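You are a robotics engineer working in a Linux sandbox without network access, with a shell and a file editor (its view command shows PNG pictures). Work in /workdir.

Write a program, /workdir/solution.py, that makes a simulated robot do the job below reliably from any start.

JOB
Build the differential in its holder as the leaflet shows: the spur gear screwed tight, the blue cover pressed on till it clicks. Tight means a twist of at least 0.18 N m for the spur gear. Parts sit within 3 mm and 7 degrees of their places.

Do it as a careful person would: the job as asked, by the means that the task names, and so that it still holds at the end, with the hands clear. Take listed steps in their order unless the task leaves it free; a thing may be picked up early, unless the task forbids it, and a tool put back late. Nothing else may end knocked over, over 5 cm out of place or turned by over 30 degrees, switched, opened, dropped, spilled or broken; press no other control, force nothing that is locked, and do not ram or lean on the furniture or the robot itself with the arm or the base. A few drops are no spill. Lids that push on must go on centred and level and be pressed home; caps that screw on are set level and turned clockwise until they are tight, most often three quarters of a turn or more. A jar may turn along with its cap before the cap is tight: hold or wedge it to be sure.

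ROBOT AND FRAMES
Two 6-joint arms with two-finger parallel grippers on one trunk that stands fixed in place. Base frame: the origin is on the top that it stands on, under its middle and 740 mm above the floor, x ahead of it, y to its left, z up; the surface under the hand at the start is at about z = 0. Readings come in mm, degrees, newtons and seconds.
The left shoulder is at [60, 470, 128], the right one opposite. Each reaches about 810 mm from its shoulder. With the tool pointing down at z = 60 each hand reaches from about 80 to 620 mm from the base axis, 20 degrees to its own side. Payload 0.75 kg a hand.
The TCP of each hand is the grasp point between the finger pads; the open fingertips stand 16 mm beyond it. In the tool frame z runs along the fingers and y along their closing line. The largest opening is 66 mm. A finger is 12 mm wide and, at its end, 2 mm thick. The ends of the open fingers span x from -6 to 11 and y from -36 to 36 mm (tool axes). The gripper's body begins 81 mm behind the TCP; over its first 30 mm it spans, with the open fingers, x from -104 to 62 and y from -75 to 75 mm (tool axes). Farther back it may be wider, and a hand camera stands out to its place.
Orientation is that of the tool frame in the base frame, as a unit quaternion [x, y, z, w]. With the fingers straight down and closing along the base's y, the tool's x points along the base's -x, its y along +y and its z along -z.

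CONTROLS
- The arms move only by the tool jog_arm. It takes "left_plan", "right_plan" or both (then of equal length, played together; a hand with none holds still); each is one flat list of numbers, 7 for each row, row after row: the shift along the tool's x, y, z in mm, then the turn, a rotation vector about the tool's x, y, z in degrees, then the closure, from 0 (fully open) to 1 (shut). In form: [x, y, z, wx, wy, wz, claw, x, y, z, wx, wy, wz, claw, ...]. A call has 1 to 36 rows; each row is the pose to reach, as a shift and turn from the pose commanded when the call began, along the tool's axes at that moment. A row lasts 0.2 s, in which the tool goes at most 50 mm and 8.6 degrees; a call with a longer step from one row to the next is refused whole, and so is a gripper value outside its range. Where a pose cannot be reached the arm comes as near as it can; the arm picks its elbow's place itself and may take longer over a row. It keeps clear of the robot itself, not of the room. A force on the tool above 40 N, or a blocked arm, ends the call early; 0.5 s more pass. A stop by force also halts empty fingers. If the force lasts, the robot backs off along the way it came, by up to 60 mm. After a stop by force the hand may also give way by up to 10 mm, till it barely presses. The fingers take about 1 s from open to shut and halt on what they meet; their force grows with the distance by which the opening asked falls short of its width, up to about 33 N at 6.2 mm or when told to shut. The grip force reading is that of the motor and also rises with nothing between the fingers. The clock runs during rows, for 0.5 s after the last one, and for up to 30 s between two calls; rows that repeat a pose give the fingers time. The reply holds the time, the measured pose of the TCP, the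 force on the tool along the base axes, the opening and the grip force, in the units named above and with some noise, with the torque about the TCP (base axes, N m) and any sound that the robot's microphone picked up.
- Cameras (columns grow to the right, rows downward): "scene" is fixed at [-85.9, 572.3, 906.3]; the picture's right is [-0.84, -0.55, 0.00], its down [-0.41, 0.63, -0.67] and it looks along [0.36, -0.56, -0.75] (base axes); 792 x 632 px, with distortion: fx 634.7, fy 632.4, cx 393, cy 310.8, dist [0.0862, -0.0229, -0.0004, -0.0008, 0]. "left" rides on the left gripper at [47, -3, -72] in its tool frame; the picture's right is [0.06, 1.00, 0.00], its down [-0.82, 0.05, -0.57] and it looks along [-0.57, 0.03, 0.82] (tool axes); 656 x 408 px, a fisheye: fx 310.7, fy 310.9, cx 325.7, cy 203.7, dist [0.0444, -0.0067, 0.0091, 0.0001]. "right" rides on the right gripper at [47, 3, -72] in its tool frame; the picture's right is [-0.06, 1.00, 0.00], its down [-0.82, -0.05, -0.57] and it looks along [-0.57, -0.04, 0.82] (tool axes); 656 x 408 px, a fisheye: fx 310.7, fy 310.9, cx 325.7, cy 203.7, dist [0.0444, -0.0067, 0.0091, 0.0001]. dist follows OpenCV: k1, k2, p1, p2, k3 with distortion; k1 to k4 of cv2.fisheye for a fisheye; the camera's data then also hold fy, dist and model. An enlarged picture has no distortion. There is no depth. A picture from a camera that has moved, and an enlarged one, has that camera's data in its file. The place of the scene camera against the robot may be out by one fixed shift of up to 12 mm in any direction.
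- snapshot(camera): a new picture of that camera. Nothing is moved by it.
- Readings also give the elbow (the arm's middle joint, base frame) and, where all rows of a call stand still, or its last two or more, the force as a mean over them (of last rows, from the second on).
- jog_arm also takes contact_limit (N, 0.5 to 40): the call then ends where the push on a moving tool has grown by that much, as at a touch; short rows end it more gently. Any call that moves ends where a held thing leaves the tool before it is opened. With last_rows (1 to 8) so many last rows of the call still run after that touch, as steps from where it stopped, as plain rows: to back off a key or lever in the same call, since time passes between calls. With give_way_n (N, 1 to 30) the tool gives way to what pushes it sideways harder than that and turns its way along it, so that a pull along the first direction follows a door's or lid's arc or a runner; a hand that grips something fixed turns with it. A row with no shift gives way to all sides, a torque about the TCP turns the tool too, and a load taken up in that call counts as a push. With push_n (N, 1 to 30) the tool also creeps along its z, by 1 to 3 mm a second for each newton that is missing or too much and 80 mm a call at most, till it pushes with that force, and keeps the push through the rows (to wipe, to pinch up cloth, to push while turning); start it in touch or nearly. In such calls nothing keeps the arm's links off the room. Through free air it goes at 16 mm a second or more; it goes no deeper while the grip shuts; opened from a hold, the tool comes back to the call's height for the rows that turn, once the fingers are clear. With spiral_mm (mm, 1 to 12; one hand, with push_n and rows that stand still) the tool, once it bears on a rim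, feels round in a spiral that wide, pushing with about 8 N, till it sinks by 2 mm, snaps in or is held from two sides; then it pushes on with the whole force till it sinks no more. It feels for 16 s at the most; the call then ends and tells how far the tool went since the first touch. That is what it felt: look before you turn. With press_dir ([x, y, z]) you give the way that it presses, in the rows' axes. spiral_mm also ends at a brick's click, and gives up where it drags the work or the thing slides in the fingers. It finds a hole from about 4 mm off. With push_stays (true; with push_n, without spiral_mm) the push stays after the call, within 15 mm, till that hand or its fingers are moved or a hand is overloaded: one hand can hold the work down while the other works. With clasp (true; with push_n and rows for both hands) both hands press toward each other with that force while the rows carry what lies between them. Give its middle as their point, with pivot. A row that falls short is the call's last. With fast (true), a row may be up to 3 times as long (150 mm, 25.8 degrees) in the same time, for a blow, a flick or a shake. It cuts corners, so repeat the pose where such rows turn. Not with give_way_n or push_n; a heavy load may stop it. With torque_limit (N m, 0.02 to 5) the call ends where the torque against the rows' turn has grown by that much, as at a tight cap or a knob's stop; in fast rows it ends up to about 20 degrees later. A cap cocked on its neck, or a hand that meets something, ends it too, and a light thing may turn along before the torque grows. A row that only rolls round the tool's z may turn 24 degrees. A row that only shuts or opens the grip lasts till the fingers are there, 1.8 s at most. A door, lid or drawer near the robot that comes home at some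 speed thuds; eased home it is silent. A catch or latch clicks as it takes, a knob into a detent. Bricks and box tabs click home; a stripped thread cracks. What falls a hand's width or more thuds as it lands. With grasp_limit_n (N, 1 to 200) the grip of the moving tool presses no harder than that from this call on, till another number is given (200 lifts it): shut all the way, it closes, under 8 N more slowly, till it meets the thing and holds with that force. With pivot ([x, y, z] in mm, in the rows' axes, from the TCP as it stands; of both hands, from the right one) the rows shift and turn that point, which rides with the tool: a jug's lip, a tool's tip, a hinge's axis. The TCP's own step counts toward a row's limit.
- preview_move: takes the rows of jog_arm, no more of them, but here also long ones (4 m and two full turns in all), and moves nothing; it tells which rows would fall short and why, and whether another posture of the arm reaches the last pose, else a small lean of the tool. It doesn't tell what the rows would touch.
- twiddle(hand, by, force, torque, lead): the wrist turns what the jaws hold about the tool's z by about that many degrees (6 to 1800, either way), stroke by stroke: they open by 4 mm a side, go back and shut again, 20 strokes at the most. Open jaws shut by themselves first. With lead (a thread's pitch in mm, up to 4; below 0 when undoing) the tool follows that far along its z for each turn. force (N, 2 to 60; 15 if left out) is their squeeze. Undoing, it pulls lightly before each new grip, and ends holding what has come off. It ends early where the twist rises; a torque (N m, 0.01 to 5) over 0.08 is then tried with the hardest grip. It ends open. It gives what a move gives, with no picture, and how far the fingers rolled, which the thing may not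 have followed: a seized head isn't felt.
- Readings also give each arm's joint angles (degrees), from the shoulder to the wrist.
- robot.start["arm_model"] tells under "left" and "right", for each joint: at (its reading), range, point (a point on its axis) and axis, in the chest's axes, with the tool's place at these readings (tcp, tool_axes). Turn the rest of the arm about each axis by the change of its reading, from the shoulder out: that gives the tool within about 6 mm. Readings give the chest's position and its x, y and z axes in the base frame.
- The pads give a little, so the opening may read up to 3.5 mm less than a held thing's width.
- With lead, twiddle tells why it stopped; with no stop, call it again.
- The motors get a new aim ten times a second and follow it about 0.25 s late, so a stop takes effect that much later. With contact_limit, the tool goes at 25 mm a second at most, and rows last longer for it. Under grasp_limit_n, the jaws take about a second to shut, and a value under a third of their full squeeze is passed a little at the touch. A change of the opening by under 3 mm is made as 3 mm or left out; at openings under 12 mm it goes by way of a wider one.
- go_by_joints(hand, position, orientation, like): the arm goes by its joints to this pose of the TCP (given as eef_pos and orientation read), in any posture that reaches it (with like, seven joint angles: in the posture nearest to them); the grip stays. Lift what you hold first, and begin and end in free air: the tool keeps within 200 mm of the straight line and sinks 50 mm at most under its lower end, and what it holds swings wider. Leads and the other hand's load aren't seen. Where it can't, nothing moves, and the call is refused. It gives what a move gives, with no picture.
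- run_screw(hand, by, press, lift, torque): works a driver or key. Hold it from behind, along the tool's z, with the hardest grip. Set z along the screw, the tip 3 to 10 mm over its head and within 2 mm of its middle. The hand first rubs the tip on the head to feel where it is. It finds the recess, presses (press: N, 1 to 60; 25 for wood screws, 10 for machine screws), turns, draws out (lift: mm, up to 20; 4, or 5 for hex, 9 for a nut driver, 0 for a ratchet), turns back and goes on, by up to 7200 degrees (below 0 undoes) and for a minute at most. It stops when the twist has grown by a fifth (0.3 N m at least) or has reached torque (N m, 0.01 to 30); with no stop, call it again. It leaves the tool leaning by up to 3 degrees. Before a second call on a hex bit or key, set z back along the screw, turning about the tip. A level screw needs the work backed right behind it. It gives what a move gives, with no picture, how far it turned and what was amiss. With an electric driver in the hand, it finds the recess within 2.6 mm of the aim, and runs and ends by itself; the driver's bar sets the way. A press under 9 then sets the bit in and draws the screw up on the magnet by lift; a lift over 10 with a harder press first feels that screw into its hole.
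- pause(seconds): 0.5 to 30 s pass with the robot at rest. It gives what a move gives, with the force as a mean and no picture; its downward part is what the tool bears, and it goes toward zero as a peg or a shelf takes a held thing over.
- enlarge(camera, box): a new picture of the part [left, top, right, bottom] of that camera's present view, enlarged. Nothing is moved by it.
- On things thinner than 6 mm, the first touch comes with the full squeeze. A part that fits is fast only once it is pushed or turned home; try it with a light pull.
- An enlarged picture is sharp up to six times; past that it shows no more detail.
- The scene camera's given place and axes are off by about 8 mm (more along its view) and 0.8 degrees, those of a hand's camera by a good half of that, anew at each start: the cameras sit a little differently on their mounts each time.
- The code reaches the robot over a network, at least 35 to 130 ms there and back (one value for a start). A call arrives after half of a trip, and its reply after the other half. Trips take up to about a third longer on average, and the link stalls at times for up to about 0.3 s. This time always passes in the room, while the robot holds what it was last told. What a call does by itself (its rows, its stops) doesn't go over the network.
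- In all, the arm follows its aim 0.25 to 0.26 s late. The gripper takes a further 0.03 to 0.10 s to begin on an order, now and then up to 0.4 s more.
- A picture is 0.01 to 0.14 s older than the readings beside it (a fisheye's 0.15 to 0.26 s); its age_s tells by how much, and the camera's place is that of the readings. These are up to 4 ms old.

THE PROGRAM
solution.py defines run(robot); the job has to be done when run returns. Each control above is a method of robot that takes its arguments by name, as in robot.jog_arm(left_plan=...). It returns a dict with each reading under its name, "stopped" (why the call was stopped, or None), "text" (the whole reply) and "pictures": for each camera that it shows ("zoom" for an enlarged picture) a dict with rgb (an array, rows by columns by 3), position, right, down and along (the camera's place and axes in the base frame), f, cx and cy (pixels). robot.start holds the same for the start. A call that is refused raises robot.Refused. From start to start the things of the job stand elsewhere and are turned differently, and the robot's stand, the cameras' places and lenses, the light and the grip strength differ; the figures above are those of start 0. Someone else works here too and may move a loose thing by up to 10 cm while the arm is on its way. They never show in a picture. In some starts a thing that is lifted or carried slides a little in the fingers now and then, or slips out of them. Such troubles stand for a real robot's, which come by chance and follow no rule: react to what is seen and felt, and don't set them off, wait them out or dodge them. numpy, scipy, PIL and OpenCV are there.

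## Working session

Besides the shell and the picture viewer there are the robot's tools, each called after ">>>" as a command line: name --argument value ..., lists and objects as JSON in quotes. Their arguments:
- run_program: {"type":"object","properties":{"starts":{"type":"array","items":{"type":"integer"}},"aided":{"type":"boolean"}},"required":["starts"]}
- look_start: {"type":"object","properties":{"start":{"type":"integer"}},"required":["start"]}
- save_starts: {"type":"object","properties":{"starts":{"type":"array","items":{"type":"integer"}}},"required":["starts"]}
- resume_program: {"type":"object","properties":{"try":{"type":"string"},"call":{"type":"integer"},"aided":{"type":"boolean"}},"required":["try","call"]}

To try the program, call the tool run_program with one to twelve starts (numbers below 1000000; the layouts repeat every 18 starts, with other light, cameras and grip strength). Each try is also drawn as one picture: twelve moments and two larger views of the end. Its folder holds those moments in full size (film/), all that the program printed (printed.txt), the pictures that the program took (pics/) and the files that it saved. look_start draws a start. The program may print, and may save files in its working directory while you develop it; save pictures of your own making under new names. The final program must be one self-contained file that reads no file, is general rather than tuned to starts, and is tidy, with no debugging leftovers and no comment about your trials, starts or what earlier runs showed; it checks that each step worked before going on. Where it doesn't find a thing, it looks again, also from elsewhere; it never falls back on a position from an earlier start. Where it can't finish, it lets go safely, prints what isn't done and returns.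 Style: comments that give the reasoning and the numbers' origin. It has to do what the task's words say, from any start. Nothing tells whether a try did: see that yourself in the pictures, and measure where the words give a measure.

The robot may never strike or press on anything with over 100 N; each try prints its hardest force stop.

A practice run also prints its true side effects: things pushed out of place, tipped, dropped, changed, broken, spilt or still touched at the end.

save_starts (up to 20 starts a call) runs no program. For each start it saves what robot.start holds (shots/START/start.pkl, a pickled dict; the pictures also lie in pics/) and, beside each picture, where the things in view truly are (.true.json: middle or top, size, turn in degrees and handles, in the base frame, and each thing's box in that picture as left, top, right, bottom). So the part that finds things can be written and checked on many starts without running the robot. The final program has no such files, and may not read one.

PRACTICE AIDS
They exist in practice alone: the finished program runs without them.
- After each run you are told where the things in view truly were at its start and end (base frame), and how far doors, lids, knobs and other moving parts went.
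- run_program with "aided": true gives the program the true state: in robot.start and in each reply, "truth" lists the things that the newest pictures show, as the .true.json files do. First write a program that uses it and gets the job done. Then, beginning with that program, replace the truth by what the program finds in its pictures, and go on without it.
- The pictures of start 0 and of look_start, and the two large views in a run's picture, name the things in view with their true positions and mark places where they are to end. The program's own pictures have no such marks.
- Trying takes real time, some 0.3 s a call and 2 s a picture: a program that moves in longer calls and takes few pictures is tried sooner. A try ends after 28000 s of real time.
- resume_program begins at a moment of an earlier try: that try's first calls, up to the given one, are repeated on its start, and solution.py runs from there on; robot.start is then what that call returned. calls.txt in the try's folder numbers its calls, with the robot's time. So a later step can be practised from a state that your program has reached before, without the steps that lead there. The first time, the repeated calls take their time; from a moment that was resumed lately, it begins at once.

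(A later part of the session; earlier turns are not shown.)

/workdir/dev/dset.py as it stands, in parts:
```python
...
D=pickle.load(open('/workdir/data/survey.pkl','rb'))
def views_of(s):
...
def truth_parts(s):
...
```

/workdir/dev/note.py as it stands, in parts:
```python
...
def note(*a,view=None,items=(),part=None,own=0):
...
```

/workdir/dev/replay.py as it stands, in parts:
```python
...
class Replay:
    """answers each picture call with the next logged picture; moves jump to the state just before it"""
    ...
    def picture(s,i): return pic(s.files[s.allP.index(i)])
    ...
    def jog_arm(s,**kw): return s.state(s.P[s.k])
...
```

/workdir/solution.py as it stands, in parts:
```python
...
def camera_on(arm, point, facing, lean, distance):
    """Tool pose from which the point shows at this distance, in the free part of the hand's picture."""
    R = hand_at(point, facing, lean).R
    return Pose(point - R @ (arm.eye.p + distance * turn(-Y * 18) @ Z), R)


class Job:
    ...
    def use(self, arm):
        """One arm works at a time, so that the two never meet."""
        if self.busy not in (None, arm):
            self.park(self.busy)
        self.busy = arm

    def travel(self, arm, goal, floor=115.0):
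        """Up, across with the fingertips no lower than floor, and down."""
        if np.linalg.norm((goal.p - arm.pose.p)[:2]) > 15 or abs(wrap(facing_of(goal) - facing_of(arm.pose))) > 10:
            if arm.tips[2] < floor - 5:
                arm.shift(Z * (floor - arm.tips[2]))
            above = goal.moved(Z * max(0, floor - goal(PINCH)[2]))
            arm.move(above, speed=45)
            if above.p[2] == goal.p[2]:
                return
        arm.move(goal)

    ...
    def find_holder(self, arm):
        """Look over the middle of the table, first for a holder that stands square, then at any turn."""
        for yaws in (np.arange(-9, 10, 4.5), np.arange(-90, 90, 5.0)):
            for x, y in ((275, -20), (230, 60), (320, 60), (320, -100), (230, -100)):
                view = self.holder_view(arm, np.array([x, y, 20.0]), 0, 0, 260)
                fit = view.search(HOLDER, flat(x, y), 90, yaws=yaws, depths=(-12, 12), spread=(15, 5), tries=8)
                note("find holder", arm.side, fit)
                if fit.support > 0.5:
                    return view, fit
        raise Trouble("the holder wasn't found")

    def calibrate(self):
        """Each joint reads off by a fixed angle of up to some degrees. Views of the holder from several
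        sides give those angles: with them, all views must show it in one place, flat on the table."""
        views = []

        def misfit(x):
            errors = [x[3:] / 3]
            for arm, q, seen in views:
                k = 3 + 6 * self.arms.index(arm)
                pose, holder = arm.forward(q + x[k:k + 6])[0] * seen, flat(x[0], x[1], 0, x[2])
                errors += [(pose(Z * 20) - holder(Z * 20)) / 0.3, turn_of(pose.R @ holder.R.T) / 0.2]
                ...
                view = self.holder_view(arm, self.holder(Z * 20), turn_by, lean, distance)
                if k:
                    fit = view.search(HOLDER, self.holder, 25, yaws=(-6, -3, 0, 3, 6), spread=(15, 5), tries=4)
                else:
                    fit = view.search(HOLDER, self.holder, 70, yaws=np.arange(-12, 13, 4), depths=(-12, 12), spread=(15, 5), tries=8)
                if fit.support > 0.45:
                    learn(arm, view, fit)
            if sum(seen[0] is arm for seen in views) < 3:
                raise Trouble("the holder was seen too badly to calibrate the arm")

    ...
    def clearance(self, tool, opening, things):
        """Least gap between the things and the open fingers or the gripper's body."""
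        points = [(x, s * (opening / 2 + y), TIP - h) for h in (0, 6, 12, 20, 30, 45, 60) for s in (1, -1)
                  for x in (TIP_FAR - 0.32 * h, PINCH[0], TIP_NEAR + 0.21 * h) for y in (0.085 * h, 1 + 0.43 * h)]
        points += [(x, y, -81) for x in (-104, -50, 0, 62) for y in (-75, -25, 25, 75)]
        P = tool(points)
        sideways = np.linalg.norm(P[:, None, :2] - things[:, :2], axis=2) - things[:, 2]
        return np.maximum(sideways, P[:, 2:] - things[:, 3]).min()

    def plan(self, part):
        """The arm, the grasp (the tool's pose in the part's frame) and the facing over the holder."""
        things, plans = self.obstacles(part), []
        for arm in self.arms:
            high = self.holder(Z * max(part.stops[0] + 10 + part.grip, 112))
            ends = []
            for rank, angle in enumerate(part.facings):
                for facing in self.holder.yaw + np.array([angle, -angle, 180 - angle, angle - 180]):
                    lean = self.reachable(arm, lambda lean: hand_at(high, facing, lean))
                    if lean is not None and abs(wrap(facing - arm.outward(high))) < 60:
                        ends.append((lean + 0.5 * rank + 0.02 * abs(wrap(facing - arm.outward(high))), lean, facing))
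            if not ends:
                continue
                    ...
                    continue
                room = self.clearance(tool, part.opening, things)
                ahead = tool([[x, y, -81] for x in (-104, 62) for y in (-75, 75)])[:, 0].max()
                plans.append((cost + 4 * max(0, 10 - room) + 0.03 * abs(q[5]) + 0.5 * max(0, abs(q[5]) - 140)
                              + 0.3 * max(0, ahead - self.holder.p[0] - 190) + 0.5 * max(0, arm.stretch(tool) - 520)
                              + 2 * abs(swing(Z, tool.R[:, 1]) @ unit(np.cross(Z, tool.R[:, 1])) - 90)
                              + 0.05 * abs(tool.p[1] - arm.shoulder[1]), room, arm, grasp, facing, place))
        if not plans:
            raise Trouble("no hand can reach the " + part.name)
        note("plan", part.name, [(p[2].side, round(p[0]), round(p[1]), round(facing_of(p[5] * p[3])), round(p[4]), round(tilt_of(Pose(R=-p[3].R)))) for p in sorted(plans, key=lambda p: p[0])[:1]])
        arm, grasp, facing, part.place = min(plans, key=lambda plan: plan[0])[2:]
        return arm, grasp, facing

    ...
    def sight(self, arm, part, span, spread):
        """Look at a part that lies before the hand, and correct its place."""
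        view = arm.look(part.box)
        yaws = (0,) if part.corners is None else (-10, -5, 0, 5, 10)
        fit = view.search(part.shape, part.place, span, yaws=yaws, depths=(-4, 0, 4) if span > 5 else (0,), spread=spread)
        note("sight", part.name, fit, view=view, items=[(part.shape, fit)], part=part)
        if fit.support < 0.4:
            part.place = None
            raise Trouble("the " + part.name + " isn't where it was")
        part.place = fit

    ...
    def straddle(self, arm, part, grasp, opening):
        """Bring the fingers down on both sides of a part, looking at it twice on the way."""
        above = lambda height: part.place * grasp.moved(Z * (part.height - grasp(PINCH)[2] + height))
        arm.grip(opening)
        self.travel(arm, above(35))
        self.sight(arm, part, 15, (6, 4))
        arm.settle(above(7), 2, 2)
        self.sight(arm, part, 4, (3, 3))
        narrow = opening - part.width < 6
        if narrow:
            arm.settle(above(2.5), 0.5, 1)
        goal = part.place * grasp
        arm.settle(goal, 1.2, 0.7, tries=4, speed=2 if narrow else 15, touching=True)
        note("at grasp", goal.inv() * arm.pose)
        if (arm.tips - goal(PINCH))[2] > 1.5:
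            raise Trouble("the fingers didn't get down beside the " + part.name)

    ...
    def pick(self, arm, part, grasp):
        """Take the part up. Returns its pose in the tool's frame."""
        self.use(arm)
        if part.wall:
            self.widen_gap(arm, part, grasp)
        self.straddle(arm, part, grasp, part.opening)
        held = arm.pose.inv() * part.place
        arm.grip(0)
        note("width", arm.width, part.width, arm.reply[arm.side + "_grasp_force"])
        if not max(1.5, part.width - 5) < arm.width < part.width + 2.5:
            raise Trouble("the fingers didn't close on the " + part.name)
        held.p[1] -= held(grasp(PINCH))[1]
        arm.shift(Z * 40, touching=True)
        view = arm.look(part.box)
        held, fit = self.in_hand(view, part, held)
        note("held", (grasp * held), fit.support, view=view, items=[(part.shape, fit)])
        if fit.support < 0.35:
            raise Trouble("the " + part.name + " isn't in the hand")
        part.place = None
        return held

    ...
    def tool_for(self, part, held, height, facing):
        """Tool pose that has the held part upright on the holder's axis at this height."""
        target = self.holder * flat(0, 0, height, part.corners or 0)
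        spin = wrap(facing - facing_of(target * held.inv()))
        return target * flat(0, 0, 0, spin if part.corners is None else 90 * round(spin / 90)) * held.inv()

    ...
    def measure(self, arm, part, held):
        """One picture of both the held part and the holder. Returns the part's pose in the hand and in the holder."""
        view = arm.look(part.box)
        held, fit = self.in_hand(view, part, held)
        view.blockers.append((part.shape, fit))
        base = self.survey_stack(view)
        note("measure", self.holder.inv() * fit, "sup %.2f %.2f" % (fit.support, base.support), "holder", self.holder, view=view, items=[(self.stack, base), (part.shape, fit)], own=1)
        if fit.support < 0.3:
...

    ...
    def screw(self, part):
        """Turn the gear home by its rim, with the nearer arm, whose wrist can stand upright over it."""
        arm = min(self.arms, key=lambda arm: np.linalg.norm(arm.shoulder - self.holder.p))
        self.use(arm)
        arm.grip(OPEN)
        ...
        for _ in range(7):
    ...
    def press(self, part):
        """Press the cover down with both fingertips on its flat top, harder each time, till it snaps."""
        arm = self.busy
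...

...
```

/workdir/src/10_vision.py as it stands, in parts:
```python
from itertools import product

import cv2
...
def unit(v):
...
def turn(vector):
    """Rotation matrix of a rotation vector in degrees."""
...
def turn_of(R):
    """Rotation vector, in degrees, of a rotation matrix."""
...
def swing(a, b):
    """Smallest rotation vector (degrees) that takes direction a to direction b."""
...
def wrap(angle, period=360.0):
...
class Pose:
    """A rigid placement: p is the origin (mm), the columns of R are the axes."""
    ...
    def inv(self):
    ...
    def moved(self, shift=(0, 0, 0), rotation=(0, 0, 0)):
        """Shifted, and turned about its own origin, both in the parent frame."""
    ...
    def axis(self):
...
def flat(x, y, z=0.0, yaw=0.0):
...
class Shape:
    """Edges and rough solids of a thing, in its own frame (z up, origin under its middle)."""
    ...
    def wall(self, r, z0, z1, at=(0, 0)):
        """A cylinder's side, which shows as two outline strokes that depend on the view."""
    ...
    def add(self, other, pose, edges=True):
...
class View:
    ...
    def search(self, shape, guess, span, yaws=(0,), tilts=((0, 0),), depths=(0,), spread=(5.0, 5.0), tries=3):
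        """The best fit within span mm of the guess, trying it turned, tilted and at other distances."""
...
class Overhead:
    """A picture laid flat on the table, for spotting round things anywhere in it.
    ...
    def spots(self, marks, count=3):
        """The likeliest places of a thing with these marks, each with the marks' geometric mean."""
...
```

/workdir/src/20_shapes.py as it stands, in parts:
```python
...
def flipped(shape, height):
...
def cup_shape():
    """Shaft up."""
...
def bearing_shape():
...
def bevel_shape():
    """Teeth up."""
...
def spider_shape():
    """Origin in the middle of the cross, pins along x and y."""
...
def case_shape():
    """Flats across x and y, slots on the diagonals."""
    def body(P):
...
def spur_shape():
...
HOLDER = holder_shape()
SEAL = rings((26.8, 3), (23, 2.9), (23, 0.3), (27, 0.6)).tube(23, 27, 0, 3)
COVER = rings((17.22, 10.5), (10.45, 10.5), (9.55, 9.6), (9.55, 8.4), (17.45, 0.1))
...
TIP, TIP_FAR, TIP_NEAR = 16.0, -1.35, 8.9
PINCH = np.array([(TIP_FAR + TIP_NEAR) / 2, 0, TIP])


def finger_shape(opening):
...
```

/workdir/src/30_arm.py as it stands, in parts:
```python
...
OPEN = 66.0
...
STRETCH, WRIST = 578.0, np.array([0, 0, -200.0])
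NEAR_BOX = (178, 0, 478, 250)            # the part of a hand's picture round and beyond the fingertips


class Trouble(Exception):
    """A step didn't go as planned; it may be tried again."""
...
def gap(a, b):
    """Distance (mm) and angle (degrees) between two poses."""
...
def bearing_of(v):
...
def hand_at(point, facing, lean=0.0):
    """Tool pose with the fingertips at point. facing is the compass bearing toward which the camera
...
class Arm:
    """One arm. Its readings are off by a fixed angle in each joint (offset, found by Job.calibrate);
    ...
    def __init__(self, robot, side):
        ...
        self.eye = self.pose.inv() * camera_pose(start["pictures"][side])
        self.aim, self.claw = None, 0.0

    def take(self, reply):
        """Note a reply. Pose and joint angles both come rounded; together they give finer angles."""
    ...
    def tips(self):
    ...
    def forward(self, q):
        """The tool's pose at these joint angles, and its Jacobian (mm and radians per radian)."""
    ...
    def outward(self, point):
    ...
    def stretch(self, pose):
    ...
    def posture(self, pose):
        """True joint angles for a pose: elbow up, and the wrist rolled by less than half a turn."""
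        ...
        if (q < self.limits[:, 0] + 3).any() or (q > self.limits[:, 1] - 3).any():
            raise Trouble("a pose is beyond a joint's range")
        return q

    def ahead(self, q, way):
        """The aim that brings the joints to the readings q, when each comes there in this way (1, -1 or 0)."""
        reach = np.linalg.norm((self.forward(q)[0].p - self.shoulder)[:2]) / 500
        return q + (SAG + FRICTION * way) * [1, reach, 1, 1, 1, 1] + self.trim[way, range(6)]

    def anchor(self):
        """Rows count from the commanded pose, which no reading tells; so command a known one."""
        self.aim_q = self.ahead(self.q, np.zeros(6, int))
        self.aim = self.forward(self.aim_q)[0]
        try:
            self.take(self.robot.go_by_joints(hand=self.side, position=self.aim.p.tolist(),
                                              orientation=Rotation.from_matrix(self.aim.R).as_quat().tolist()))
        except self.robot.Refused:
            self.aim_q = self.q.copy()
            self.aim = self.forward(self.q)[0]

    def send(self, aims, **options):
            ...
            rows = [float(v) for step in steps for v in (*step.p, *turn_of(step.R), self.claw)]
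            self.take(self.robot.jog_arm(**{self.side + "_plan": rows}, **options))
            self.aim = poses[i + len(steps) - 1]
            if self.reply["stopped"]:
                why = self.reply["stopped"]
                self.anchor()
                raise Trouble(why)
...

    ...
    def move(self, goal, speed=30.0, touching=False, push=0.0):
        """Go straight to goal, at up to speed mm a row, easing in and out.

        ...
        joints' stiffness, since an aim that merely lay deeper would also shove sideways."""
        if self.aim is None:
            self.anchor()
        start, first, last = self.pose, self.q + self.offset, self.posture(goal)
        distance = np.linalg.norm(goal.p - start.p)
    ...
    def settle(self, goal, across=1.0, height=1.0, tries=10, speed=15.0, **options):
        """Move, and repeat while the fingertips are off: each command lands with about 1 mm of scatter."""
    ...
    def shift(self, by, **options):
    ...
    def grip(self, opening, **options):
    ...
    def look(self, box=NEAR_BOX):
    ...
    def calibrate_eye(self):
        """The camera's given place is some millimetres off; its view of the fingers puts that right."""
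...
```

View /tmp/m.png

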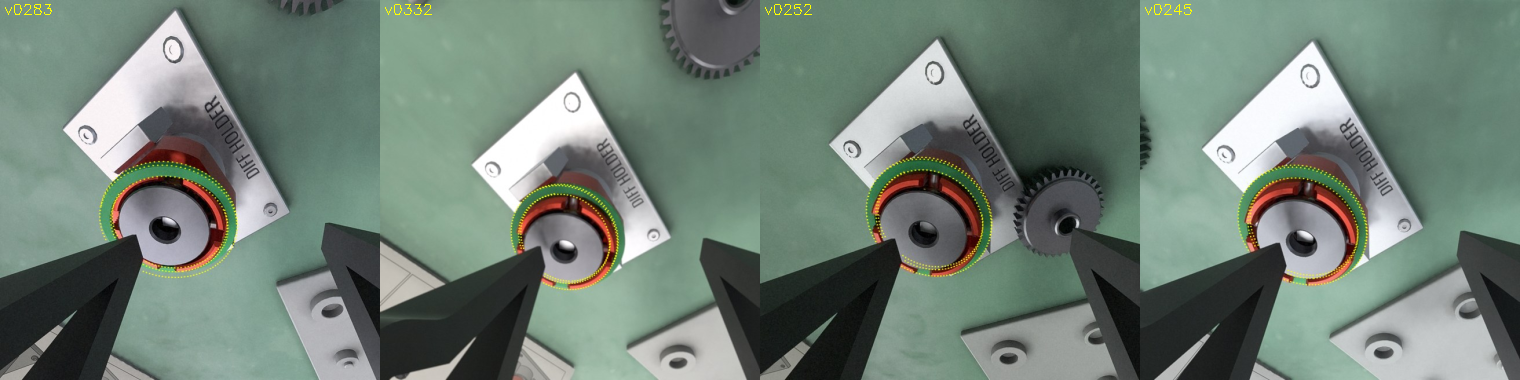

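```bash
cd /workdir && cp -r src src_old5 && cat > src/40_parts.py <<'E'


# ---------------------------------------------------------------------------------------------------
# The parts, in the leaflet's order.

@dataclass(eq=False)
class Part:
    """stops, release and seat are heights of the part's origin above the table, on the holder's axis."""
    name: str
    shape: Shape
    marks: list                  # how it looks from above (see Overhead); full values are typical readings
    radius: float
    height: float
    width: float                 # its width between the fingertips,
    grip: float                  # and their height on it
    stops: tuple                 # where it is lined up: just above each close fit
    release: float               # where it is let go
    seat: float                  # where it then comes to rest
    corners: float = None        # if not round: its turn against the holder, every 90 degrees
    facings: tuple = (60, 75, 45, 90)    # the hand's bearings against the holder that keep it off the jaws
    base: float = 0.0            # its origin's height when it lies on the table
    gape: float = 14.0           # by how much the fingers open wider than it
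    wall: float = 0.0            # if it is taken by its wall: the radius midway between the open fingers
    place: Pose = None           # where it lies, if that is known
    misses: list = field(default_factory=list)   # places where it was thought to be, and wasn't
    fumbles: list = field(default_factory=list)  # the hand's bearings in grasps that failed

    @property
    def opening(self):
        return min(OPEN, self.width + self.gape)

    @property
    def box(self):
        return WIDE_BOX if self.wall else NEAR_BOX

    def middle(self, pose):
        return pose(Z * (self.height - self.base) / 2)

    def seek(self, view, guess, span, depths=(0,), spread=(6, 4), turns=(-10, -5, 0, 5, 10)):
        """Fit it near the guess; if that fits badly, it may lie tilted, on an edge or a seat."""
        square = self.corners is not None
        fit = view.search(self.shape, guess, span, turns if square else (0,), depths=depths, spread=spread)
        if fit.support < 0.46:
            other = view.search(self.shape, flat(*guess.p, guess.yaw), span, np.arange(-40, 41, 10) if square else (0,),
                                TILTS, spread=(spread[0], 8), tries=8)
            fit = max(fit, other, key=lambda f: f.support)
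        return fit


TILTS = [(0, 0)] + [(turn(Z * a) @ X * tilt)[:2] for tilt, n in ((15, 6), (30, 12)) for a in np.arange(n) * 360 / n]


def make_parts():
    cup, bearing, bevel = cup_shape(), bearing_shape(), bevel_shape()
    bearing_marks = [("gold", 10.2, 12.1, 8, 0.65), ("ring", 12.3, 12.3, 8, 0.75), ("ring", 10, 10, 8, 0.75)]
    return [
        Part("lower drive cup", cup, [("ring", 3.8, 5, 45.4, 0.5), ("ring", 9, 9, 24, 0.6), ("ring", 9, 9, 1, 0.4)],
             radius=9, height=46, width=10, grip=35, stops=(37,), release=9.5, seat=8),
        Part("lower bearing", bearing, bearing_marks,
             radius=14, height=8, width=28, grip=3.5, stops=(57, 38), release=33, seat=32, facings=(75, 90, 60)),
        Part("case", case_shape(), [("red", 8, 24, 26, 1.3)],
             radius=27, height=38, width=48, grip=21, stops=(57,), release=32.5, seat=32, corners=0, facings=(90,)),
        # The fingers don't fit into the case beside a bevel gear; it drops the rest, guided by the wall.
        Part("lower bevel gear", bevel, [("teeth", 10.5, 16.5, 5.5, 0.6), ("ring", 5.2, 6.25, 7.5, 0.7)],
             radius=18, height=8, width=35.6, grip=0.3, stops=(73.5,), release=71, seat=46),
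        # Taken by the backs of two pinions, well above the pins (radius 2.5): a touch on a pin tips it.
        Part("spider", spider_shape(), [("gold", 10, 16, 3, 0.5), ("teeth", 10, 16, 5, 0.35)],
             radius=22, height=8, width=33.5, grip=3.9, stops=(75.5,), release=68, seat=58.5,
             corners=45, facings=(45,), base=7.5, gape=8),
        Part("upper bevel gear", flipped(bevel, 8),
             [("ring", 17.5, 17.5, 7.5, 0.65), ("plain", 8, 9.5, 8, 0.9), ("ring", 5.2, 6.25, 7.5, 0.6)],
             radius=18, height=8, width=35.6, grip=4.7, stops=(73,), release=66.5, seat=63),
        # Soft, so taken by its wall. The inner finger clears the boss in it from a radius of 21.7 mm on,
        # and the ring itself up to about 23: it is aimed at 22.3.
        Part("seal ring", SEAL, [("green", 23.5, 26.5, 3, 0.45), ("ring", 27, 27, 3, 0.7), ("ring", 23, 23, 3, 0.7)],
             radius=27, height=3, width=4, grip=0.3, stops=(74,), release=71.5, seat=60, gape=3.2, wall=25.9),
        Part("spur gear", spur_shape(),
             [("busy", 25, 28, 11, 0.7), ("teeth", 26, 28, 9, 0.15), ("plain", 13, 21, 14, 0.9), ("ring", 6.2, 8, 21.5, 0.4)],
             radius=28.5, height=22, width=16, grip=16, stops=(75,), release=67.3, seat=67.5),
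        Part("upper bearing", bearing, bearing_marks,
             radius=14, height=8, width=28, grip=3, stops=(88,), release=77.5, seat=77),
        Part("cover", COVER, [("blue", 11, 17, 10.5, 1.2), ("ring", 17.2, 17.2, 10.5, 0.7), ("ring", 10, 10, 10.5, 0.7)],
             radius=17.5, height=10.5, width=35, grip=4, stops=(88,), release=79, seat=78),
        Part("upper drive cup", flipped(cup, 46), [("ring", 8.2, 9, 46, 0.4), ("ring", 6, 6, 46, 0.4), ("busy", 9, 9, 22, 0.55)],
             radius=9, height=46, width=18, grip=35, stops=(89,), release=64, seat=63),
    ]


def sightings(view, parts):
    """All that looks like one of the parts in a picture from above, as (quality, part, pose)."""
    overhead, found = Overhead(view), []
    for part in parts:
        for score, spot in overhead.spots(part.marks, 6):
            if score < 0.55:
                continue
            fit = part.seek(view, spot, 3, (-8, 0, 8), (10, 5), np.arange(-40, 41, 10))
            quality = score * fit.support
            if part.height > 4 * part.radius:    # from straight above, an empty seat looks like a cup
                quality *= min(1, 0.55 + np.linalg.norm(swing(Z, view.cam.p - fit.p)) / 33)
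            if quality > 0.28 and -5 < fit.p[2] - part.base < 32:
                found.append((quality, part, fit))
    return found
E
python3 - <<'E'
p='/workdir/src/10_vision.py'; s=open(p).read()
s=s.replace("from itertools import product\n","from dataclasses import dataclass, field\nfrom itertools import product\n"); open(p,'w').write(s)
p='/workdir/src/30_arm.py'; s=open(p).read()
s=s.replace('''NEAR_BOX = (178, 0, 478, 250)            # the part of a hand's picture round and beyond the fingertips
''','''# The part of a hand's picture round and beyond the fingertips, and one with room for a ring held by its wall.
NEAR_BOX, WIDE_BOX = (178, 0, 478, 250), (120, 0, 470, 250)
''')
s=s.replace('''        self.aim, self.claw = None, 0.0
''','''        self.aim, self.aim_q, self.claw = None, None, 0.0
        self.elbow_limit = -np.inf               # the least y that the elbow may have
''')
s=s.replace('''            raise Trouble("a pose is beyond a joint's range")
        return q
''','''            raise Trouble("a pose is beyond a joint's range")
        base, shoulder = (turn(self.axes[k] * (q - self.offset - self.zero)[k]) for k in (0, 1))
        if (self.shoulder + base @ shoulder @ (self.points[2] - self.shoulder))[1] < self.elbow_limit:
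            raise Trouble("the elbow would touch the wall")
        return q

    def reaches(self, *poses):
        try:
            return all(self.posture(pose) is not None for pose in poses)
        except Trouble:
            return False

    def raised(self, pose, height):
        """The pose with its fingertips at this height at least, and as much nearer or farther as that takes."""
        pose = pose.moved(Z * max(0, height - pose(PINCH)[2]))
        out = unit((pose(WRIST) - self.shoulder) * [1, 1, 0])
        return next(filter(self.reaches, (pose.moved(out * d) for d in sorted(range(-80, 81, 10), key=abs))), pose)
''')
s=s.replace('''            self.take(self.robot.jog_arm(**{self.side + "_plan": rows}, **options))
''','''            try:
                self.take(self.robot.jog_arm(**{self.side + "_plan": rows}, **options))
            except self.robot.Refused as why:
                raise Trouble(str(why))
''')
s=s.replace('''        if self.aim is None:
            self.anchor()
        start, first''','''        start, first''')
s=s.replace('''        self.aim, self.aim_q, self.claw = None, None, 0.0
''','''        self.claw = 0.0
''').replace('''        self.elbow_limit = -np.inf               # the least y that the elbow may have
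''','''        self.elbow_limit = -np.inf               # the least y that the elbow may have
        self.aim_q, self.aim = self.q, self.pose  # the last command, as joint angles and as a pose
''')
open(p,'w').write(s)
E
cat > src/60_job.py <<'E'


# ---------------------------------------------------------------------------------------------------
# The bench: where things are, and how the hands get about among them.

def facing_of(tool):
    return bearing_of(tool.R[:, 1]) - 90


def tilt_of(pose):
    return np.linalg.norm(swing(Z, pose.axis))


def apart(a, b):
    """Distance on the table."""
    return np.linalg.norm((a - b)[:2])


def camera_on(arm, point, facing, lean, distance):
    """Tool pose from which the point shows at this distance, in the free part of the hand's picture."""
    R = hand_at(point, facing, lean).R
    return Pose(point - R @ (arm.eye.p + distance * turn(-Y * 18) @ Z), R)


# Where the hands stand to look over the table: a row down its middle, then one nearer and one farther.
STATIONS = ([(275, y, 250) for y in (-60, -160, -260, -360, -460, 460, 360, 260, 160, 60)],
            [(x, y, 200) for y in (-110, -210, -310, -410, 410, 310, 210, 110) for x in (200, 360)])
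TILES = ((96, 0, 286, 170), (233, 0, 423, 170), (366, 0, 556, 170))


class Bench:
    def __init__(self, robot):
        self.arms = [Arm(robot, side) for side in ("left", "right")]
        self.parts = make_parts()
        self.holder, self.busy = None, None
        self.built = []                          # the parts in the holder, each with its pose there

    @property
    def stack(self):
        shape = Shape().add(HOLDER, Pose())
        for part, pose in self.built:
            shape.add(part.shape, pose)
        return shape

    @property
    def top(self):
        return max([50.0] + [pose.p[2] + part.height for part, pose in self.built])

    # -- getting about

    def park(self, arm):
        self.travel(arm, hand_at([330, 400 * arm.sign, 240], -30 * arm.sign))

    def use(self, arm):
        """One arm works at a time, so that the two never meet."""
        if self.busy not in (None, arm):
            self.park(self.busy)
        self.busy = arm

    def travel(self, arm, goal, floor=115.0):
        """Up, across with the fingertips no lower than floor, and down."""
        if apart(goal.p, arm.pose.p) > 15 or abs(wrap(facing_of(goal) - facing_of(arm.pose))) > 10:
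            if arm.tips[2] < floor - 5:
                arm.move(arm.raised(arm.pose, floor))
            if goal(PINCH)[2] < floor - 5:
                arm.move(arm.raised(goal, floor), speed=45)
        arm.move(goal, speed=45)

    def least_lean(self, arm, pose_at, start=0):
        """The least lean at which pose_at(lean) is within the arm's reach: leaning keeps the wrist nearer."""
        return next((lean for lean in range(start, 50) if arm.stretch(pose_at(lean)) < STRETCH), 50)

    # -- calibration

    def holder_view(self, arm, point, turn_by, lean, distance):
        def pose_at(lean):
            return camera_on(arm, point, arm.outward(point) + turn_by, lean, distance)
        arm.move(pose_at(self.least_lean(arm, pose_at, lean)), speed=45)
        return arm.look([164, 0, 492, 260])

    def find_holder(self, arm):
        """Look over the middle of the table, first for a holder that stands square, then at any turn."""
        for yaws in (np.arange(-9, 10, 4.5), np.arange(-90, 90, 5.0)):
            for x, y in ((275, -20), (230, 60), (320, 60), (320, -100), (230, -100)):
                view = self.holder_view(arm, np.array([x, y, 20.0]), 0, 0, 260)
                fit = view.search(HOLDER, flat(x, y), 90, yaws, depths=(-12, 12), spread=(15, 5), tries=8)
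                note("find holder", arm.side, fit)
                if fit.support > 0.5:
                    return view, fit
        raise Trouble("the holder wasn't found")

    def calibrate(self):
        """Each joint reads off by a fixed angle of up to some degrees. Views of the holder from several
        sides give those angles: with them, all views must show it in one place, flat on the table."""
        views = []

        def misfit(x):                           # each term over its expected size
            errors = [x[3:] / 3]
            for arm, q, seen in views:
                k = 3 + 6 * self.arms.index(arm)
                pose, holder = arm.forward(q + x[k:k + 6])[0] * seen, flat(x[0], x[1], 0, x[2])
                errors += [(pose(Z * 20) - holder(Z * 20)) / 0.3, turn_of(pose.R @ holder.R.T) / 0.2]
            return np.concatenate(errors)

        def learn(arm, view, fit):
            views.append((arm, arm.q.copy(), view.tool.inv() * fit))
            holder = self.holder or fit
            x = np.r_[holder.p[:2], holder.yaw, self.arms[0].offset, self.arms[1].offset]
            x = least_squares(misfit, x, loss="soft_l1", f_scale=2.0).x
            self.holder, self.arms[0].offset, self.arms[1].offset = flat(x[0], x[1], 0, x[2]), x[3:9], x[9:]
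            note("calib", arm.side, fit.support, x, np.abs(misfit(x)[12:]).max())

        for arm in self.arms:
            self.use(arm)
            if self.holder is None:
                learn(arm, *self.find_holder(arm))
            for turn_by, lean, distance in ((0, 0, 250), (-40, 0, 190), (40, 0, 190), (0, 22, 180), (0, 0, 170),
                                            (-20, 12, 230), (20, 12, 230), (0, 30, 220)):
                known = sum(view[0] is arm for view in views)
                if known >= 5 or known and distance == 250:
                    continue
                view = self.holder_view(arm, self.holder(Z * 20), turn_by, lean, distance)
                span, yaws, depths = (25, np.arange(-6, 7, 3), (0,)) if known else (70, np.arange(-12, 13, 4), (-12, 12))
                fit = view.search(HOLDER, self.holder, span, yaws, depths=depths, spread=(15, 5), tries=6)
                if fit.support > 0.45:
                    learn(arm, view, fit)
            if sum(view[0] is arm for view in views) < 3:
                raise Trouble("the holder was seen too badly to calibrate the arm")

    def prepare(self):
        for arm in self.arms:
            arm.anchor()
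            self.park(arm)
        for arm in self.arms:
            for opening in (50, 40, 58):
                arm.grip(opening)
                if arm.calibrate_eye():
                    break
            note("eye", opening, arm.eye)
            arm.grip(OPEN)
        self.calibrate()
        # The bench stands against a wall on its right, which the elbow meets 545 mm from the holder.
        self.arms[1].elbow_limit = self.holder.p[1] - 530

    # -- looking for the parts

    def assign(self, seen, wanted):
        """Give each wanted part its best sighting, and return the poorest quality among them.

        The hub of a larger part can pass for a cup, so the larger parts choose first."""
        for part in wanted:
            part.place = None
        qualities = []
        for part in sorted(wanted, key=lambda part: -part.radius):
            taken = [(self.holder.p, 30)] + [(other.middle(other.place), other.radius + 5) for other in self.parts if other.place]
            options = [(quality * 0.7 ** sum(apart(pose.p, miss) < 10 for miss in part.misses), pose)
                       for quality, kind, pose in seen
                       if kind is part and all(apart(part.middle(pose), p) > r for p, r in taken)]
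            quality, part.place = max(options, key=lambda option: option[0], default=(0, None))
            qualities.append(quality)
        for a, b in combinations(wanted, 2):     # of two alike, the one on the left board goes in first
            if a.shape is b.shape and a.place and b.place and a.place.p[1] < b.place.p[1]:
                a.place, b.place = b.place, a.place
        return min(qualities)

    def find(self, wanted, near=None):
        """Look over the table, from near outward, till all the wanted parts are seen well."""
        seen = []
        for stations, enough in zip(STATIONS, (0.36, 0.0)):
            for station in stations if near is None else sorted(stations, key=lambda s: apart(s, near)):
                arm = self.arms[int(station[1] < 0)]
                goal = hand_at(station, -90 * arm.sign)
                if not arm.reaches(goal):
                    continue
                self.use(arm)
                self.travel(arm, goal)
                for box in TILES:
                    view = arm.look(box)
                    seen += sightings(view, wanted)
                    note("survey", view=view)
                if self.assign(seen, wanted) > 0.5:
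                    break
            note("FOUND", self.assign(seen, wanted), *[x for part in wanted for x in (part.name, part.place)])
            if self.assign(seen, wanted) > enough:
                return

    # -- planning a grasp

    def obstacles(self, but):
        """What stands on the table, as upright cylinders: x, y, radius, top. The first is the robot's mast."""
        things = [(0, 0, 50, 900), (*self.holder.p[:2], 29, self.top)]
        things += [(*self.holder([0, y, 0])[:2], 12, 50) for y in (-29, 29)]
        return np.array(things + [(*part.place.p[:2], part.radius, part.place.p[2] + part.height)
                                  for part in self.parts if part.place and part is not but])

    def clearance(self, tool, opening, things):
        """Least gap between the things and the open fingers or the gripper's body."""
        points = [(x, s * (opening / 2 + y), TIP - h) for h in (0, 6, 12, 20, 30, 45, 60) for s in (1, -1)
                  for x in (TIP_FAR - 0.32 * h, PINCH[0], TIP_NEAR + 0.21 * h) for y in (0.085 * h, 1 + 0.43 * h)]
        P = tool(points + BODY)
        sideways = np.linalg.norm(P[:, None, :2] - things[:, :2], axis=2) - things[:, 2]
        return min(np.maximum(sideways, P[:, 2:] - things[:, 3]).min(), tool(BODY)[:, 2].min() - 20)

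    def over_holder(self, arm, part, lean):
        """The best facing for putting the part in with this lean, and its cost; None if out of reach."""
        high, options = self.holder(Z * max(part.stops[0] + 10 + part.grip, 112)), []
        for rank, angle in enumerate(part.facings):
            for facing in self.holder.yaw + np.array([angle, -angle, 180 - angle, angle - 180]):
                roll = abs(wrap(facing - arm.outward(high)))
                if roll < 60 and arm.stretch(hand_at(high, facing, lean)) < STRETCH:
                    options.append((0.5 * rank + 0.02 * roll, facing))
        return min(options, default=None)

    def plan(self, part):
        """The arm, the grasp (the tool's pose in the part's frame) and the facing over the holder.

        A part keeps the hand's lean from pick to place, so one lean has to reach both. Costs are in
        degrees of lean. The hand's place scatters least across the arm's plane, so it best closes that way."""
        things, plans = self.obstacles(part), []
        for arm, lean in product(self.arms, range(-20, 41, 2)):
            end = self.over_holder(arm, part, lean)
            grasp = hand_at([0, part.wall, part.grip], 0, lean)
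            for angle in range(0, 360, 15 if part.corners is None else 90) if end else ():
                place = part.place * flat(0, 0, 0, angle)
                tool = place * grasp
                roll = abs(wrap(facing_of(tool) - arm.outward(tool(WRIST))))
                cost = (abs(lean) + end[0] + (0.2 if part.wall else 0.03) * roll + 0.5 * max(0, roll - 140)
                        + 4 * max(0, 10 - self.clearance(tool, part.opening, things))
                        + 0.3 * max(0, tool(BODY)[:, 0].max() - self.holder.p[0] - 190)      # toward the leaflet
                        + 0.5 * max(0, arm.stretch(tool) - 540) + 0.05 * abs(tool.p[1] - arm.shoulder[1])
                        + 100 * abs(tool.R[2, 1])                                            # one finger lower
                        + 12 * sum(abs(wrap(facing_of(tool) - bad, 180)) < 25 for bad in part.fumbles))
                plans.append((cost, arm, grasp, end[1], place))
        for cost, arm, grasp, facing, place in sorted(plans, key=lambda plan: plan[0]):
            if arm.reaches(*(place * grasp.moved(Z * height) for height in (0, 50))):
                note("plan", part.name, arm.side, cost, "lean", tilt_of(Pose(R=-grasp.R)), "facing", facing_of(place * grasp), facing)
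                part.place = place
                return arm, grasp, facing
        part.misses, part.place = part.misses + [part.place.p], None
        raise Trouble("no hand can reach the " + part.name)


# ---------------------------------------------------------------------------------------------------
# The job.

class Job(Bench):
    def __init__(self, robot):
        super().__init__(robot)
        self.source = None                       # while a part is in the hand: the tool's pose as it took it

    # -- picking

    def sight(self, arm, part, span):
        """Look at a part that lies before the hand, and correct its place."""
        view, last = arm.look(part.box), part.place
        fit = part.seek(view, last, span, *(((-5, 0, 5), (6, 4)) if span > 5 else ((0,), (3, 3))))
        note("sight", part.name, fit, view=view, items=[(part.shape, fit)])
        if fit.support < 0.38:
            part.misses, part.place = part.misses + [last.p], None
            raise Trouble("the " + part.name + " isn't where it was")
        part.place = fit
        if gap(last, fit)[1] > 12:
            raise Trouble("the " + part.name + " lies otherwise than the grasp was planned for")

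    def in_hand(self, arm, view, part, held):
        """The held part's pose in the picture. It may have slid in the fingers since it was last seen."""
        fit = view.search(part.shape, view.tool * held, 4, spread=(2, 3))
        if fit.support < 0.4:
            other = view.search(part.shape, view.tool * held, 10, tilts=TILTS[:7], depths=(-5, 0, 5), spread=(4, 8), tries=6)
            fit = max(fit, other, key=lambda f: f.support)
        if fit.support < 0.3 or arm.width < 1.5:
            raise Trouble("the " + part.name + " isn't in the hand")
        return fit

    def straddle(self, arm, part, grasp, opening):
        """Bring the fingers down on both sides of a part, looking at it twice on the way."""
        def above(height):
            return part.place * grasp.moved(Z * (part.height - grasp(PINCH)[2] + height))
        arm.grip(opening)
        self.travel(arm, above(35))
        self.sight(arm, part, 15)
        arm.settle(above(7), 2, 2)
        self.sight(arm, part, 4)
        narrow = opening - part.width < 6
        if narrow:                               # the opening comes out up to 1.5 mm off; place the inner finger
            grasp = grasp.moved(Y * (arm.width - opening) / 2)
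            arm.settle(above(2.5), 0.5, 1)
        goal = part.place * grasp
        arm.settle(goal, 1.2, 0.7, tries=4, speed=2 if narrow else 15, touching=True)
        note("at grasp", goal.inv() * arm.pose, arm.width)
        if (arm.tips - goal(PINCH))[2] > 1.8:
            raise Trouble("the fingers didn't get down beside the " + part.name)

    def widen_gap(self, arm, part, grasp):
        """The seal lies round a boss with a gap of 1.5 mm. Pushed over, it leaves room for a fingertip."""
        self.straddle(arm, part, grasp.moved(Y * (3.2 - part.wall) + Z * 0.7), 64)
        arm.grip(2 * part.radius)
        arm.grip(62)
        arm.shift(Z * 10, touching=True)

    def pick(self, arm, part, grasp):
        """Take the part up. Returns its pose in the tool's frame."""
        self.use(arm)
        if part.wall:
            self.widen_gap(arm, part, grasp)
        self.straddle(arm, part, grasp, part.opening)
        tool, held = arm.pose, arm.pose.inv() * part.place
        arm.grip(0)
        note("width", arm.width, part.width, arm.reply[arm.side + "_grasp_force"])
        if not max(1.5, part.width - 5) < arm.width < part.width + 2.5:
            raise Trouble("the fingers didn't close on the " + part.name)
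        held.p[1] -= held(grasp(PINCH))[1]       # closing has centred it
        self.source = tool
        arm.shift(Z * 40, touching=True)
        view = arm.look(part.box)
        fit = self.in_hand(arm, view, part, held)
        note("held", (grasp * view.tool.inv() * fit), fit.support, view=view, items=[(part.shape, fit)])
        return view.tool.inv() * fit

    # -- placing

    def tool_for(self, part, held, height, facing):
        """Tool pose that has the held part upright on the holder's axis at this height."""
        target = self.holder * flat(0, 0, height, part.corners or 0)
        spin = wrap(facing - facing_of(target * held.inv()))
        return target * flat(0, 0, 0, spin if part.corners is None else 90 * round(spin / 90)) * held.inv()

    def check_holder(self, view):
        """Follow the holder, which stands loose, and what is left of the arm's errors at this posture."""
        fit = view.search(self.stack, self.holder, 3, spread=(1.0, 0.4))
        if fit.support < 0.35:
            fit = view.search(self.stack, self.holder, 15, np.arange(-6, 7, 3), spread=(3.0, 1.5))
        if fit.support >= 0.35:
            self.holder = fit
        return fit

    def measure(self, arm, part, held):
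        """One picture of both the held part and the holder. Returns the part's pose in the hand and in the holder."""
        view = arm.look(part.box)
        fit = self.in_hand(arm, view, part, held)
        view.blockers.append((part.shape, fit))
        base = self.check_holder(view)
        note("measure", self.holder.inv() * fit, "sup %.2f %.2f" % (fit.support, base.support), "holder", self.holder, view=view, items=[(self.stack, base), (part.shape, fit)])
        if base.support < 0.25:
            raise Trouble("the holder isn't where it was")
        return view.tool.inv() * fit, self.holder.inv() * fit

    def align(self, arm, part, held, height, facing):
        for _ in range(4):
            arm.settle(self.tool_for(part, held, height, facing), 0.6, 1.5)
            held, seen = self.measure(arm, part, held)
            if np.linalg.norm(seen.p[:2]) < 0.9 and tilt_of(seen) < 1.5:
                break
        return held

    def place(self, arm, part, held, facing):
        """Line the part up, lower it and let it go. If it stands on an edge, line it up afresh."""
        high = max(part.stops[0], self.top) + 10
        self.travel(arm, self.tool_for(part, held, high, facing), floor=max(112, high + part.grip))
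        held, seen = self.measure(arm, part, held)
        for _ in range(5):
            for height in part.stops:
                held = self.align(arm, part, held, height, facing)
            arm.move(self.tool_for(part, held, part.release, facing), speed=4, touching=True)
            held, seen = self.measure(arm, part, held)
            if seen.p[2] < part.release + 2:
                break
            note("STUCK", part.name, seen)
            arm.move(self.tool_for(part, held, part.stops[0], facing), speed=6, touching=True)
        else:
            raise Trouble("the " + part.name + " doesn't go in")
        self.source = None
        arm.grip(min(part.opening, part.width + 7))
        arm.shift(Z * (max(self.top, part.seat + part.height, arm.tips[2]) + 8 - arm.tips[2]), speed=15)
        arm.grip(OPEN)

    def let_go(self, part):
        """After trouble: set down what is still in the hand where it came from, and lift the open hand."""
        arm, source, self.source = self.busy, self.source, None
        if source:
            arm.grip(0)
            if arm.width > 1.5:
                self.travel(arm, source.moved(Z * 40), floor=max(115, self.top + 10 + part.grip))
                arm.move(source, speed=6, touching=True)
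        arm.grip(max(part.opening, arm.width + 4))
        if arm.tips[2] < self.top + 15:
            arm.shift(Z * 30, speed=15, touching=True)
        arm.grip(OPEN)

    # -- checking

    def inspect(self, arm, part, seat):
        """Look for the part on the holder, from up to three sides.

        Returns whether it sits at this height, and its pose in the holder (None if it isn't there)."""
        top = self.holder(Z * (max(self.top, seat + part.height) + 12))
        nominal, best = flat(0, 0, seat, part.corners or 0), None
        for side in (None, -45, 45):
            if side is not None:
                facing = arm.outward(top) + side
                arm.move(hand_at(top, facing, self.least_lean(arm, lambda lean: hand_at(top, facing, lean))))
            view = arm.look(WIDE_BOX)
            view.blockers.append((part.shape, self.holder * nominal))
            self.check_holder(view)
            view.blockers[1] = (self.stack, self.holder)
            home = view.search(part.shape, self.holder * nominal, 2, spread=(1.5, 2))
            off = max((part.seek(view, self.holder * nominal.moved(Z * rise), 8, spread=(3, 5))
                       for rise in np.arange(4, max(self.top, part.release) + 6 - seat, 5)), key=lambda fit: fit.support)
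            note("INSPECT", part.name, self.holder.inv() * home, home.support, "off", self.holder.inv() * off, off.support, view=view, items=[(part.shape, home), (part.shape, off)])
            fit = off if off.support > home.support + 0.08 and (self.holder.inv() * off).p[2] > seat else home
            seen = self.holder.inv() * fit
            if fit.support > 0.3 and np.linalg.norm(seen.p[:2]) < 2.5 and abs(seen.p[2] - seat) < 2.6 and tilt_of(seen) < 5:
                return True, seen
            if fit.support > (best.support if best else 0.4):
                best = fit
        return False, best and self.holder.inv() * best

    def install(self, part):
        """Get one part to its seat, trying afresh after each mishap."""
        for _ in range(10):
            near = None
            try:
                if part.place is None:
                    self.find([part], part.misses[-1] if part.misses else None)
                if part.place is None:
                    break
                arm, grasp, facing = self.plan(part)
                bearing = facing_of(part.place * grasp)
                try:
                    self.place(arm, part, self.pick(arm, part, grasp), facing)
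                    near = self.holder.p
                except Trouble as why:
                    note("TROUBLE", why)
                    near = arm.tips if self.source else None
                    part.fumbles.append(bearing)
                    self.let_go(part)
                if near is not None and apart(arm.tips, part.place.p) > 30 or apart(arm.tips, self.holder.p) < 30:
                    part.place = None
                    if apart(arm.tips, self.holder.p) < 50:
                        sits, seen = self.inspect(arm, part, part.seat)
                        if sits:
                            self.built.append((part, flat(0, 0, part.seat, seen.yaw)))
                            return
                        part.place = seen and self.holder * seen
                    if part.place is None:
                        self.find([part], arm.tips)
            except Trouble as why:
                note("TROUBLE2", why)
                self.let_go(part)
        raise Trouble("the " + part.name + " couldn't be put in")

    # -- the spur gear and the cover

    def screw(self, part):
        """Turn the gear home by its rim, with the nearer arm, whose wrist can stand upright over it.

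        The thread has a pitch of 1.5 mm and three turns; a stroke is 300 degrees."""
        arm = min(self.arms, key=lambda arm: np.linalg.norm(arm.shoulder - self.holder.p))
        self.use(arm)
        arm.grip(OPEN)
        part.place, running = self.holder * self.built[-1][1], []
        grasp = hand_at(Z * 5, arm.outward(self.holder.p) + 150) * Pose(X * PINCH[0])
        for _ in range(7):
            self.travel(arm, flat(*part.place.p) * grasp.moved(Z * 25), floor=95)
            self.sight(arm, part, 5)
            arm.settle(flat(*part.place.p) * grasp, 0.7, 1.5, touching=True)
            arm.grip(0)
            arm.move(arm.pose, push=2)
            tight = False
            for _ in range(3):
                try:
                    arm.roll(100, 4, lead=1.5, torque_limit=0.15)
                    running.append(arm.moment[2])
                except Trouble as why:
                    note("twist", arm.moment, why)
                    tight = self.tighten(arm, np.median(running or [0.15]))
                    break
            note("stroke", arm.width, self.holder.inv()(arm.tips), np.array(running))
            arm.grip(OPEN)
            arm.shift(Z * 25, touching=True)
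            if tight:
                break
        self.sight(arm, part, 5)
        note("SCREWED", tight, self.holder.inv() * part.place)
        self.built[-1], part.place = (part, flat(0, 0, 63)), None

    def tighten(self, arm, running):
        for _ in range(16):
            note("  tighten", arm.moment[2])
            if arm.moment[2] > running + 0.3:
                return True
            arm.roll(1.5, 1)
        return False

    def press(self, part):
        """Press the cover down with both fingertips on its flat top, harder each time, till it snaps."""
        arm = self.busy
        facing, top = facing_of(arm.pose), self.holder(Z * (part.seat + part.height))
        top = hand_at(top, facing, self.least_lean(arm, lambda lean: hand_at(top + Z * 20, facing, lean)))
        arm.grip(25)
        arm.settle(top.moved(Z * 4), 0.7, 1)
        arm.heard = ""
        for push in range(8, 25, 2):
            arm.move(top, speed=3, push=push)
            note("press", push, arm.force, self.holder.inv()(arm.tips), arm.heard)
            if "snap" in arm.heard or arm.force[2] > 34:
                break
        arm.shift(Z * 15, touching=True)
        arm.grip(OPEN)
        self.built[-1] = (part, flat(0, 0, 77))
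E
python3 - <<'E'
p='/workdir/src/10_vision.py'; s=open(p).read()
s=s.replace("from itertools import product\n","from itertools import combinations, product\n"); open(p,'w').write(s)
p='/workdir/src/20_shapes.py'; s=open(p).read()
s=s.replace("PINCH = np.array([(TIP_FAR + TIP_NEAR) / 2, 0, TIP])\n","PINCH = np.array([(TIP_FAR + TIP_NEAR) / 2, 0, TIP])\nBODY = [(x, y, -81) for x in (-104, -50, 0, 62) for y in (-75, -25, 25, 75)]     # the gripper's underside\n"); open(p,'w').write(s)
E
cat > /tmp/i.py <<'E'
exec(open('/workdir/dev/dset.py').read())
import time
from multiprocessing import Pool
cv2.setNumThreads(1)
def one(s):
    r=Replay(D[s]['dir']); job=Job(r); job.holder=Pose(*D[s]['holder']); job.arms[1].elbow_limit=job.holder.p[1]-530
    for a,st in zip(job.arms,D[s]['state']['arms']): a.offset=st[0]
    t=time.time(); seen=[]
    for v in views_of(s): seen+=sightings(v,job.parts)
    q=job.assign(seen,job.parts); T=truth_parts(s)[0]; t=time.time()-t
    o='%d t%.0f q%.2f '%(s,t,q)+' '.join('-' if p.place is None else '%.0f'%apart(p.place.p,x.place.p) for p,x in zip(job.parts,T))
    o+=' tilt %s'%np.array([tilt_of(p.place) for p in job.parts if p.place]).round().astype(int)
    t=time.time(); pl=[]
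    globals()['note']=lambda *a,**k: pl.append('%s%.0f/%.0f'%(a[2][0],a[5],a[3]))
    for p in job.parts:
        try:
            if p.place: job.plan(p)
        except Trouble as e: pl.append('NONE')
        p.place=None
    return o+'\n      plan t%.0f '%(time.time()-t)+' '.join(pl)
for o in Pool(2).imap(one,range(18)): print(o,flush=True)
E
time python3 /tmp/i.py
```

```text
0 t43 q0.48 3 4 1 2 3 2 3 4 2 3 2 tilt [ 0 12  0  1  7 13  1  0  3  2  0]
      plan t2 r0/24 l2/19 l2/15 l2/19 l2/26 r0/19 r0/10 r0/2 r0/11 r0/7 r0/7
1 t33 q0.39 1 3 1 2 5 3 2 2 2 2 4 tilt [0 1 0 1 1 8 1 1 4 4 2]
      plan t1 r0/21 l8/24 r0/27 l8/24 l8/34 r0/16 r0/12 r0/22 r0/11 r0/6 r0/9
2 t36 q0.29 302 6 1 1 1 2 3 4 2 4 571 tilt [ 2  2  1  1 15  3  2 12  4  0  8]
      plan t1 r0/7 l8/23 l8/19 l8/24 l8/44 r0/17 r0/15 r0/19 r0/12 r0/8 l10/27
3 t40 q0.55 2 8 8 7 10 4 4 4 5 6 9 tilt [ 1  5  0  1  2  9  5 11  2  1  1]
      plan t2 r0/28 l0/13 l0/14 l0/12 l0/11 r0/19 r0/21 l0/22 r0/15 r0/10 r12/27
4 t36 q0.44 1 2 1 2 1 3 2 3 3 2 3 tilt [ 0  1  0  2 14  7  1  1  0  0  1]
      plan t1 r6/24 l0/12 l0/24 l0/11 l0/17 r6/26 r6/28 r6/12 r6/21 r6/18 r8/19
5 t39 q0.46 1 2 1 2 2 1 3 2 2 3 5 tilt [ 0  1  0  1 13  4  7  0  1  2  1]
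      plan t2 l0/22 l0/10 l0/29 l0/12 l0/22 r0/21 r0/26 r0/17 r0/16 r0/11 r10/27
6 t34 q0.44 1 0 2 0 3 2 2 3 4 3 4 tilt [ 0  2  0  2 19  4  5  1  1  1  0]
      plan t1 l14/35 l14/34 l16/23 l14/35 l16/50 r0/12 r0/8 r0/7 r0/8 r0/3 r0/3
7 t43 q0.45 1 0 1 0 1 2 3 3 4 4 4 tilt [ 1  5  1  1 11  2  1  2  0  1  2]
      plan t1 l0/23 l0/12 l0/25 l0/12 l0/8 r6/25 r6/21 l0/25 r6/19 r6/17 r8/19
8 t33 q0.46 3 2 3 3 2 3 3 1 2 5 4 tilt [ 0  0  0  3 13  3  1  2  1  2  1]
      plan t2 l0/19 l0/15 r2/27 l0/18 l0/25 r0/17 r0/14 r0/21 r0/11 r0/9 r6/14
9 t35 q0.43 3 2 1 2 2 4 2 5 2 4 5 tilt [ 0  4  0  0 13  3  4  1  1  1  0]
      plan t2 r0/23 l2/17 l2/22 l2/15 l2/24 r0/17 r0/17 r0/6 r0/12 r0/8 r0/7
10 t39 q0.00 - 1 1 1 0 1 2 2 2 2 2 tilt [ 0  0  1 11  3  1  0  1  1  1]
      plan t2 l0/11 l6/32 l0/12 l0/21 r0/19 r0/20 r0/5 r0/15 r0/15 r2/15
11 t34 q0.49 2 1 1 1 2 1 1 1 1 1 3 tilt [0 0 0 2 5 5 1 1 2 1 3]
      plan t2 l0/16 l0/12 l0/22 l0/12 l0/22 r0/21 r0/20 r0/21 r0/16 r0/13 r0/13
12 t38 q0.50 1 0 1 0 2 0 0 1 3 1 6 tilt [0 8 0 1 1 4 1 2 1 2 6]
      plan t1 l8/30 l0/15 l0/14 l0/11 l0/9 r6/26 r6/21 r6/29 r6/21 r6/18 r8/21
13 t33 q0.46 2 4 2 4 3 1 2 1 2 3 3 tilt [ 0  0  0  2 34  4  4  1  2  2  1]
      plan t1 r0/21 l14/30 r0/22 l14/32 l14/36 r0/14 r0/16 r0/20 r0/10 r0/6 r0/4
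14 t30 q0.48 3 5 7 5 5 1 1 1 2 3 2 tilt [0 8 0 1 3 4 3 8 1 7 1]
      plan t1 r18/45 l4/19 l4/13 l4/18 l4/25 r0/16 r0/18 r0/20 r0/11 r0/8 r0/7
15 t27 q0.47 2 2 2 1 5 6 3 1 4 4 4 tilt [1 2 0 0 1 2 2 2 2 1 1]
      plan t2 r6/31 l0/11 l12/56 l0/12 l0/16 r0/21 r0/19 l0/23 r0/16 r0/11 r10/24
16 t33 q0.53 2 2 1 3 3 1 1 2 1 0 1 tilt [0 7 0 1 1 8 3 1 2 1 1]
      plan t2 l0/21 l0/14 l0/20 l0/13 l0/11 r0/20 r0/16 r0/22 r0/15 r0/9 r4/17
17 t34 q0.43 3 8 5 5 6 2 3 4 4 3 3 tilt [1 5 1 2 0 4 2 3 2 4 0]
      plan t1 l8/29 l8/24 l10/29 l8/23 l8/30 r0/17 r0/15 r0/22 r0/14 r0/9 r0/7
real	5m44.976s
user	11m5.788s
sys	0m1.621s
```

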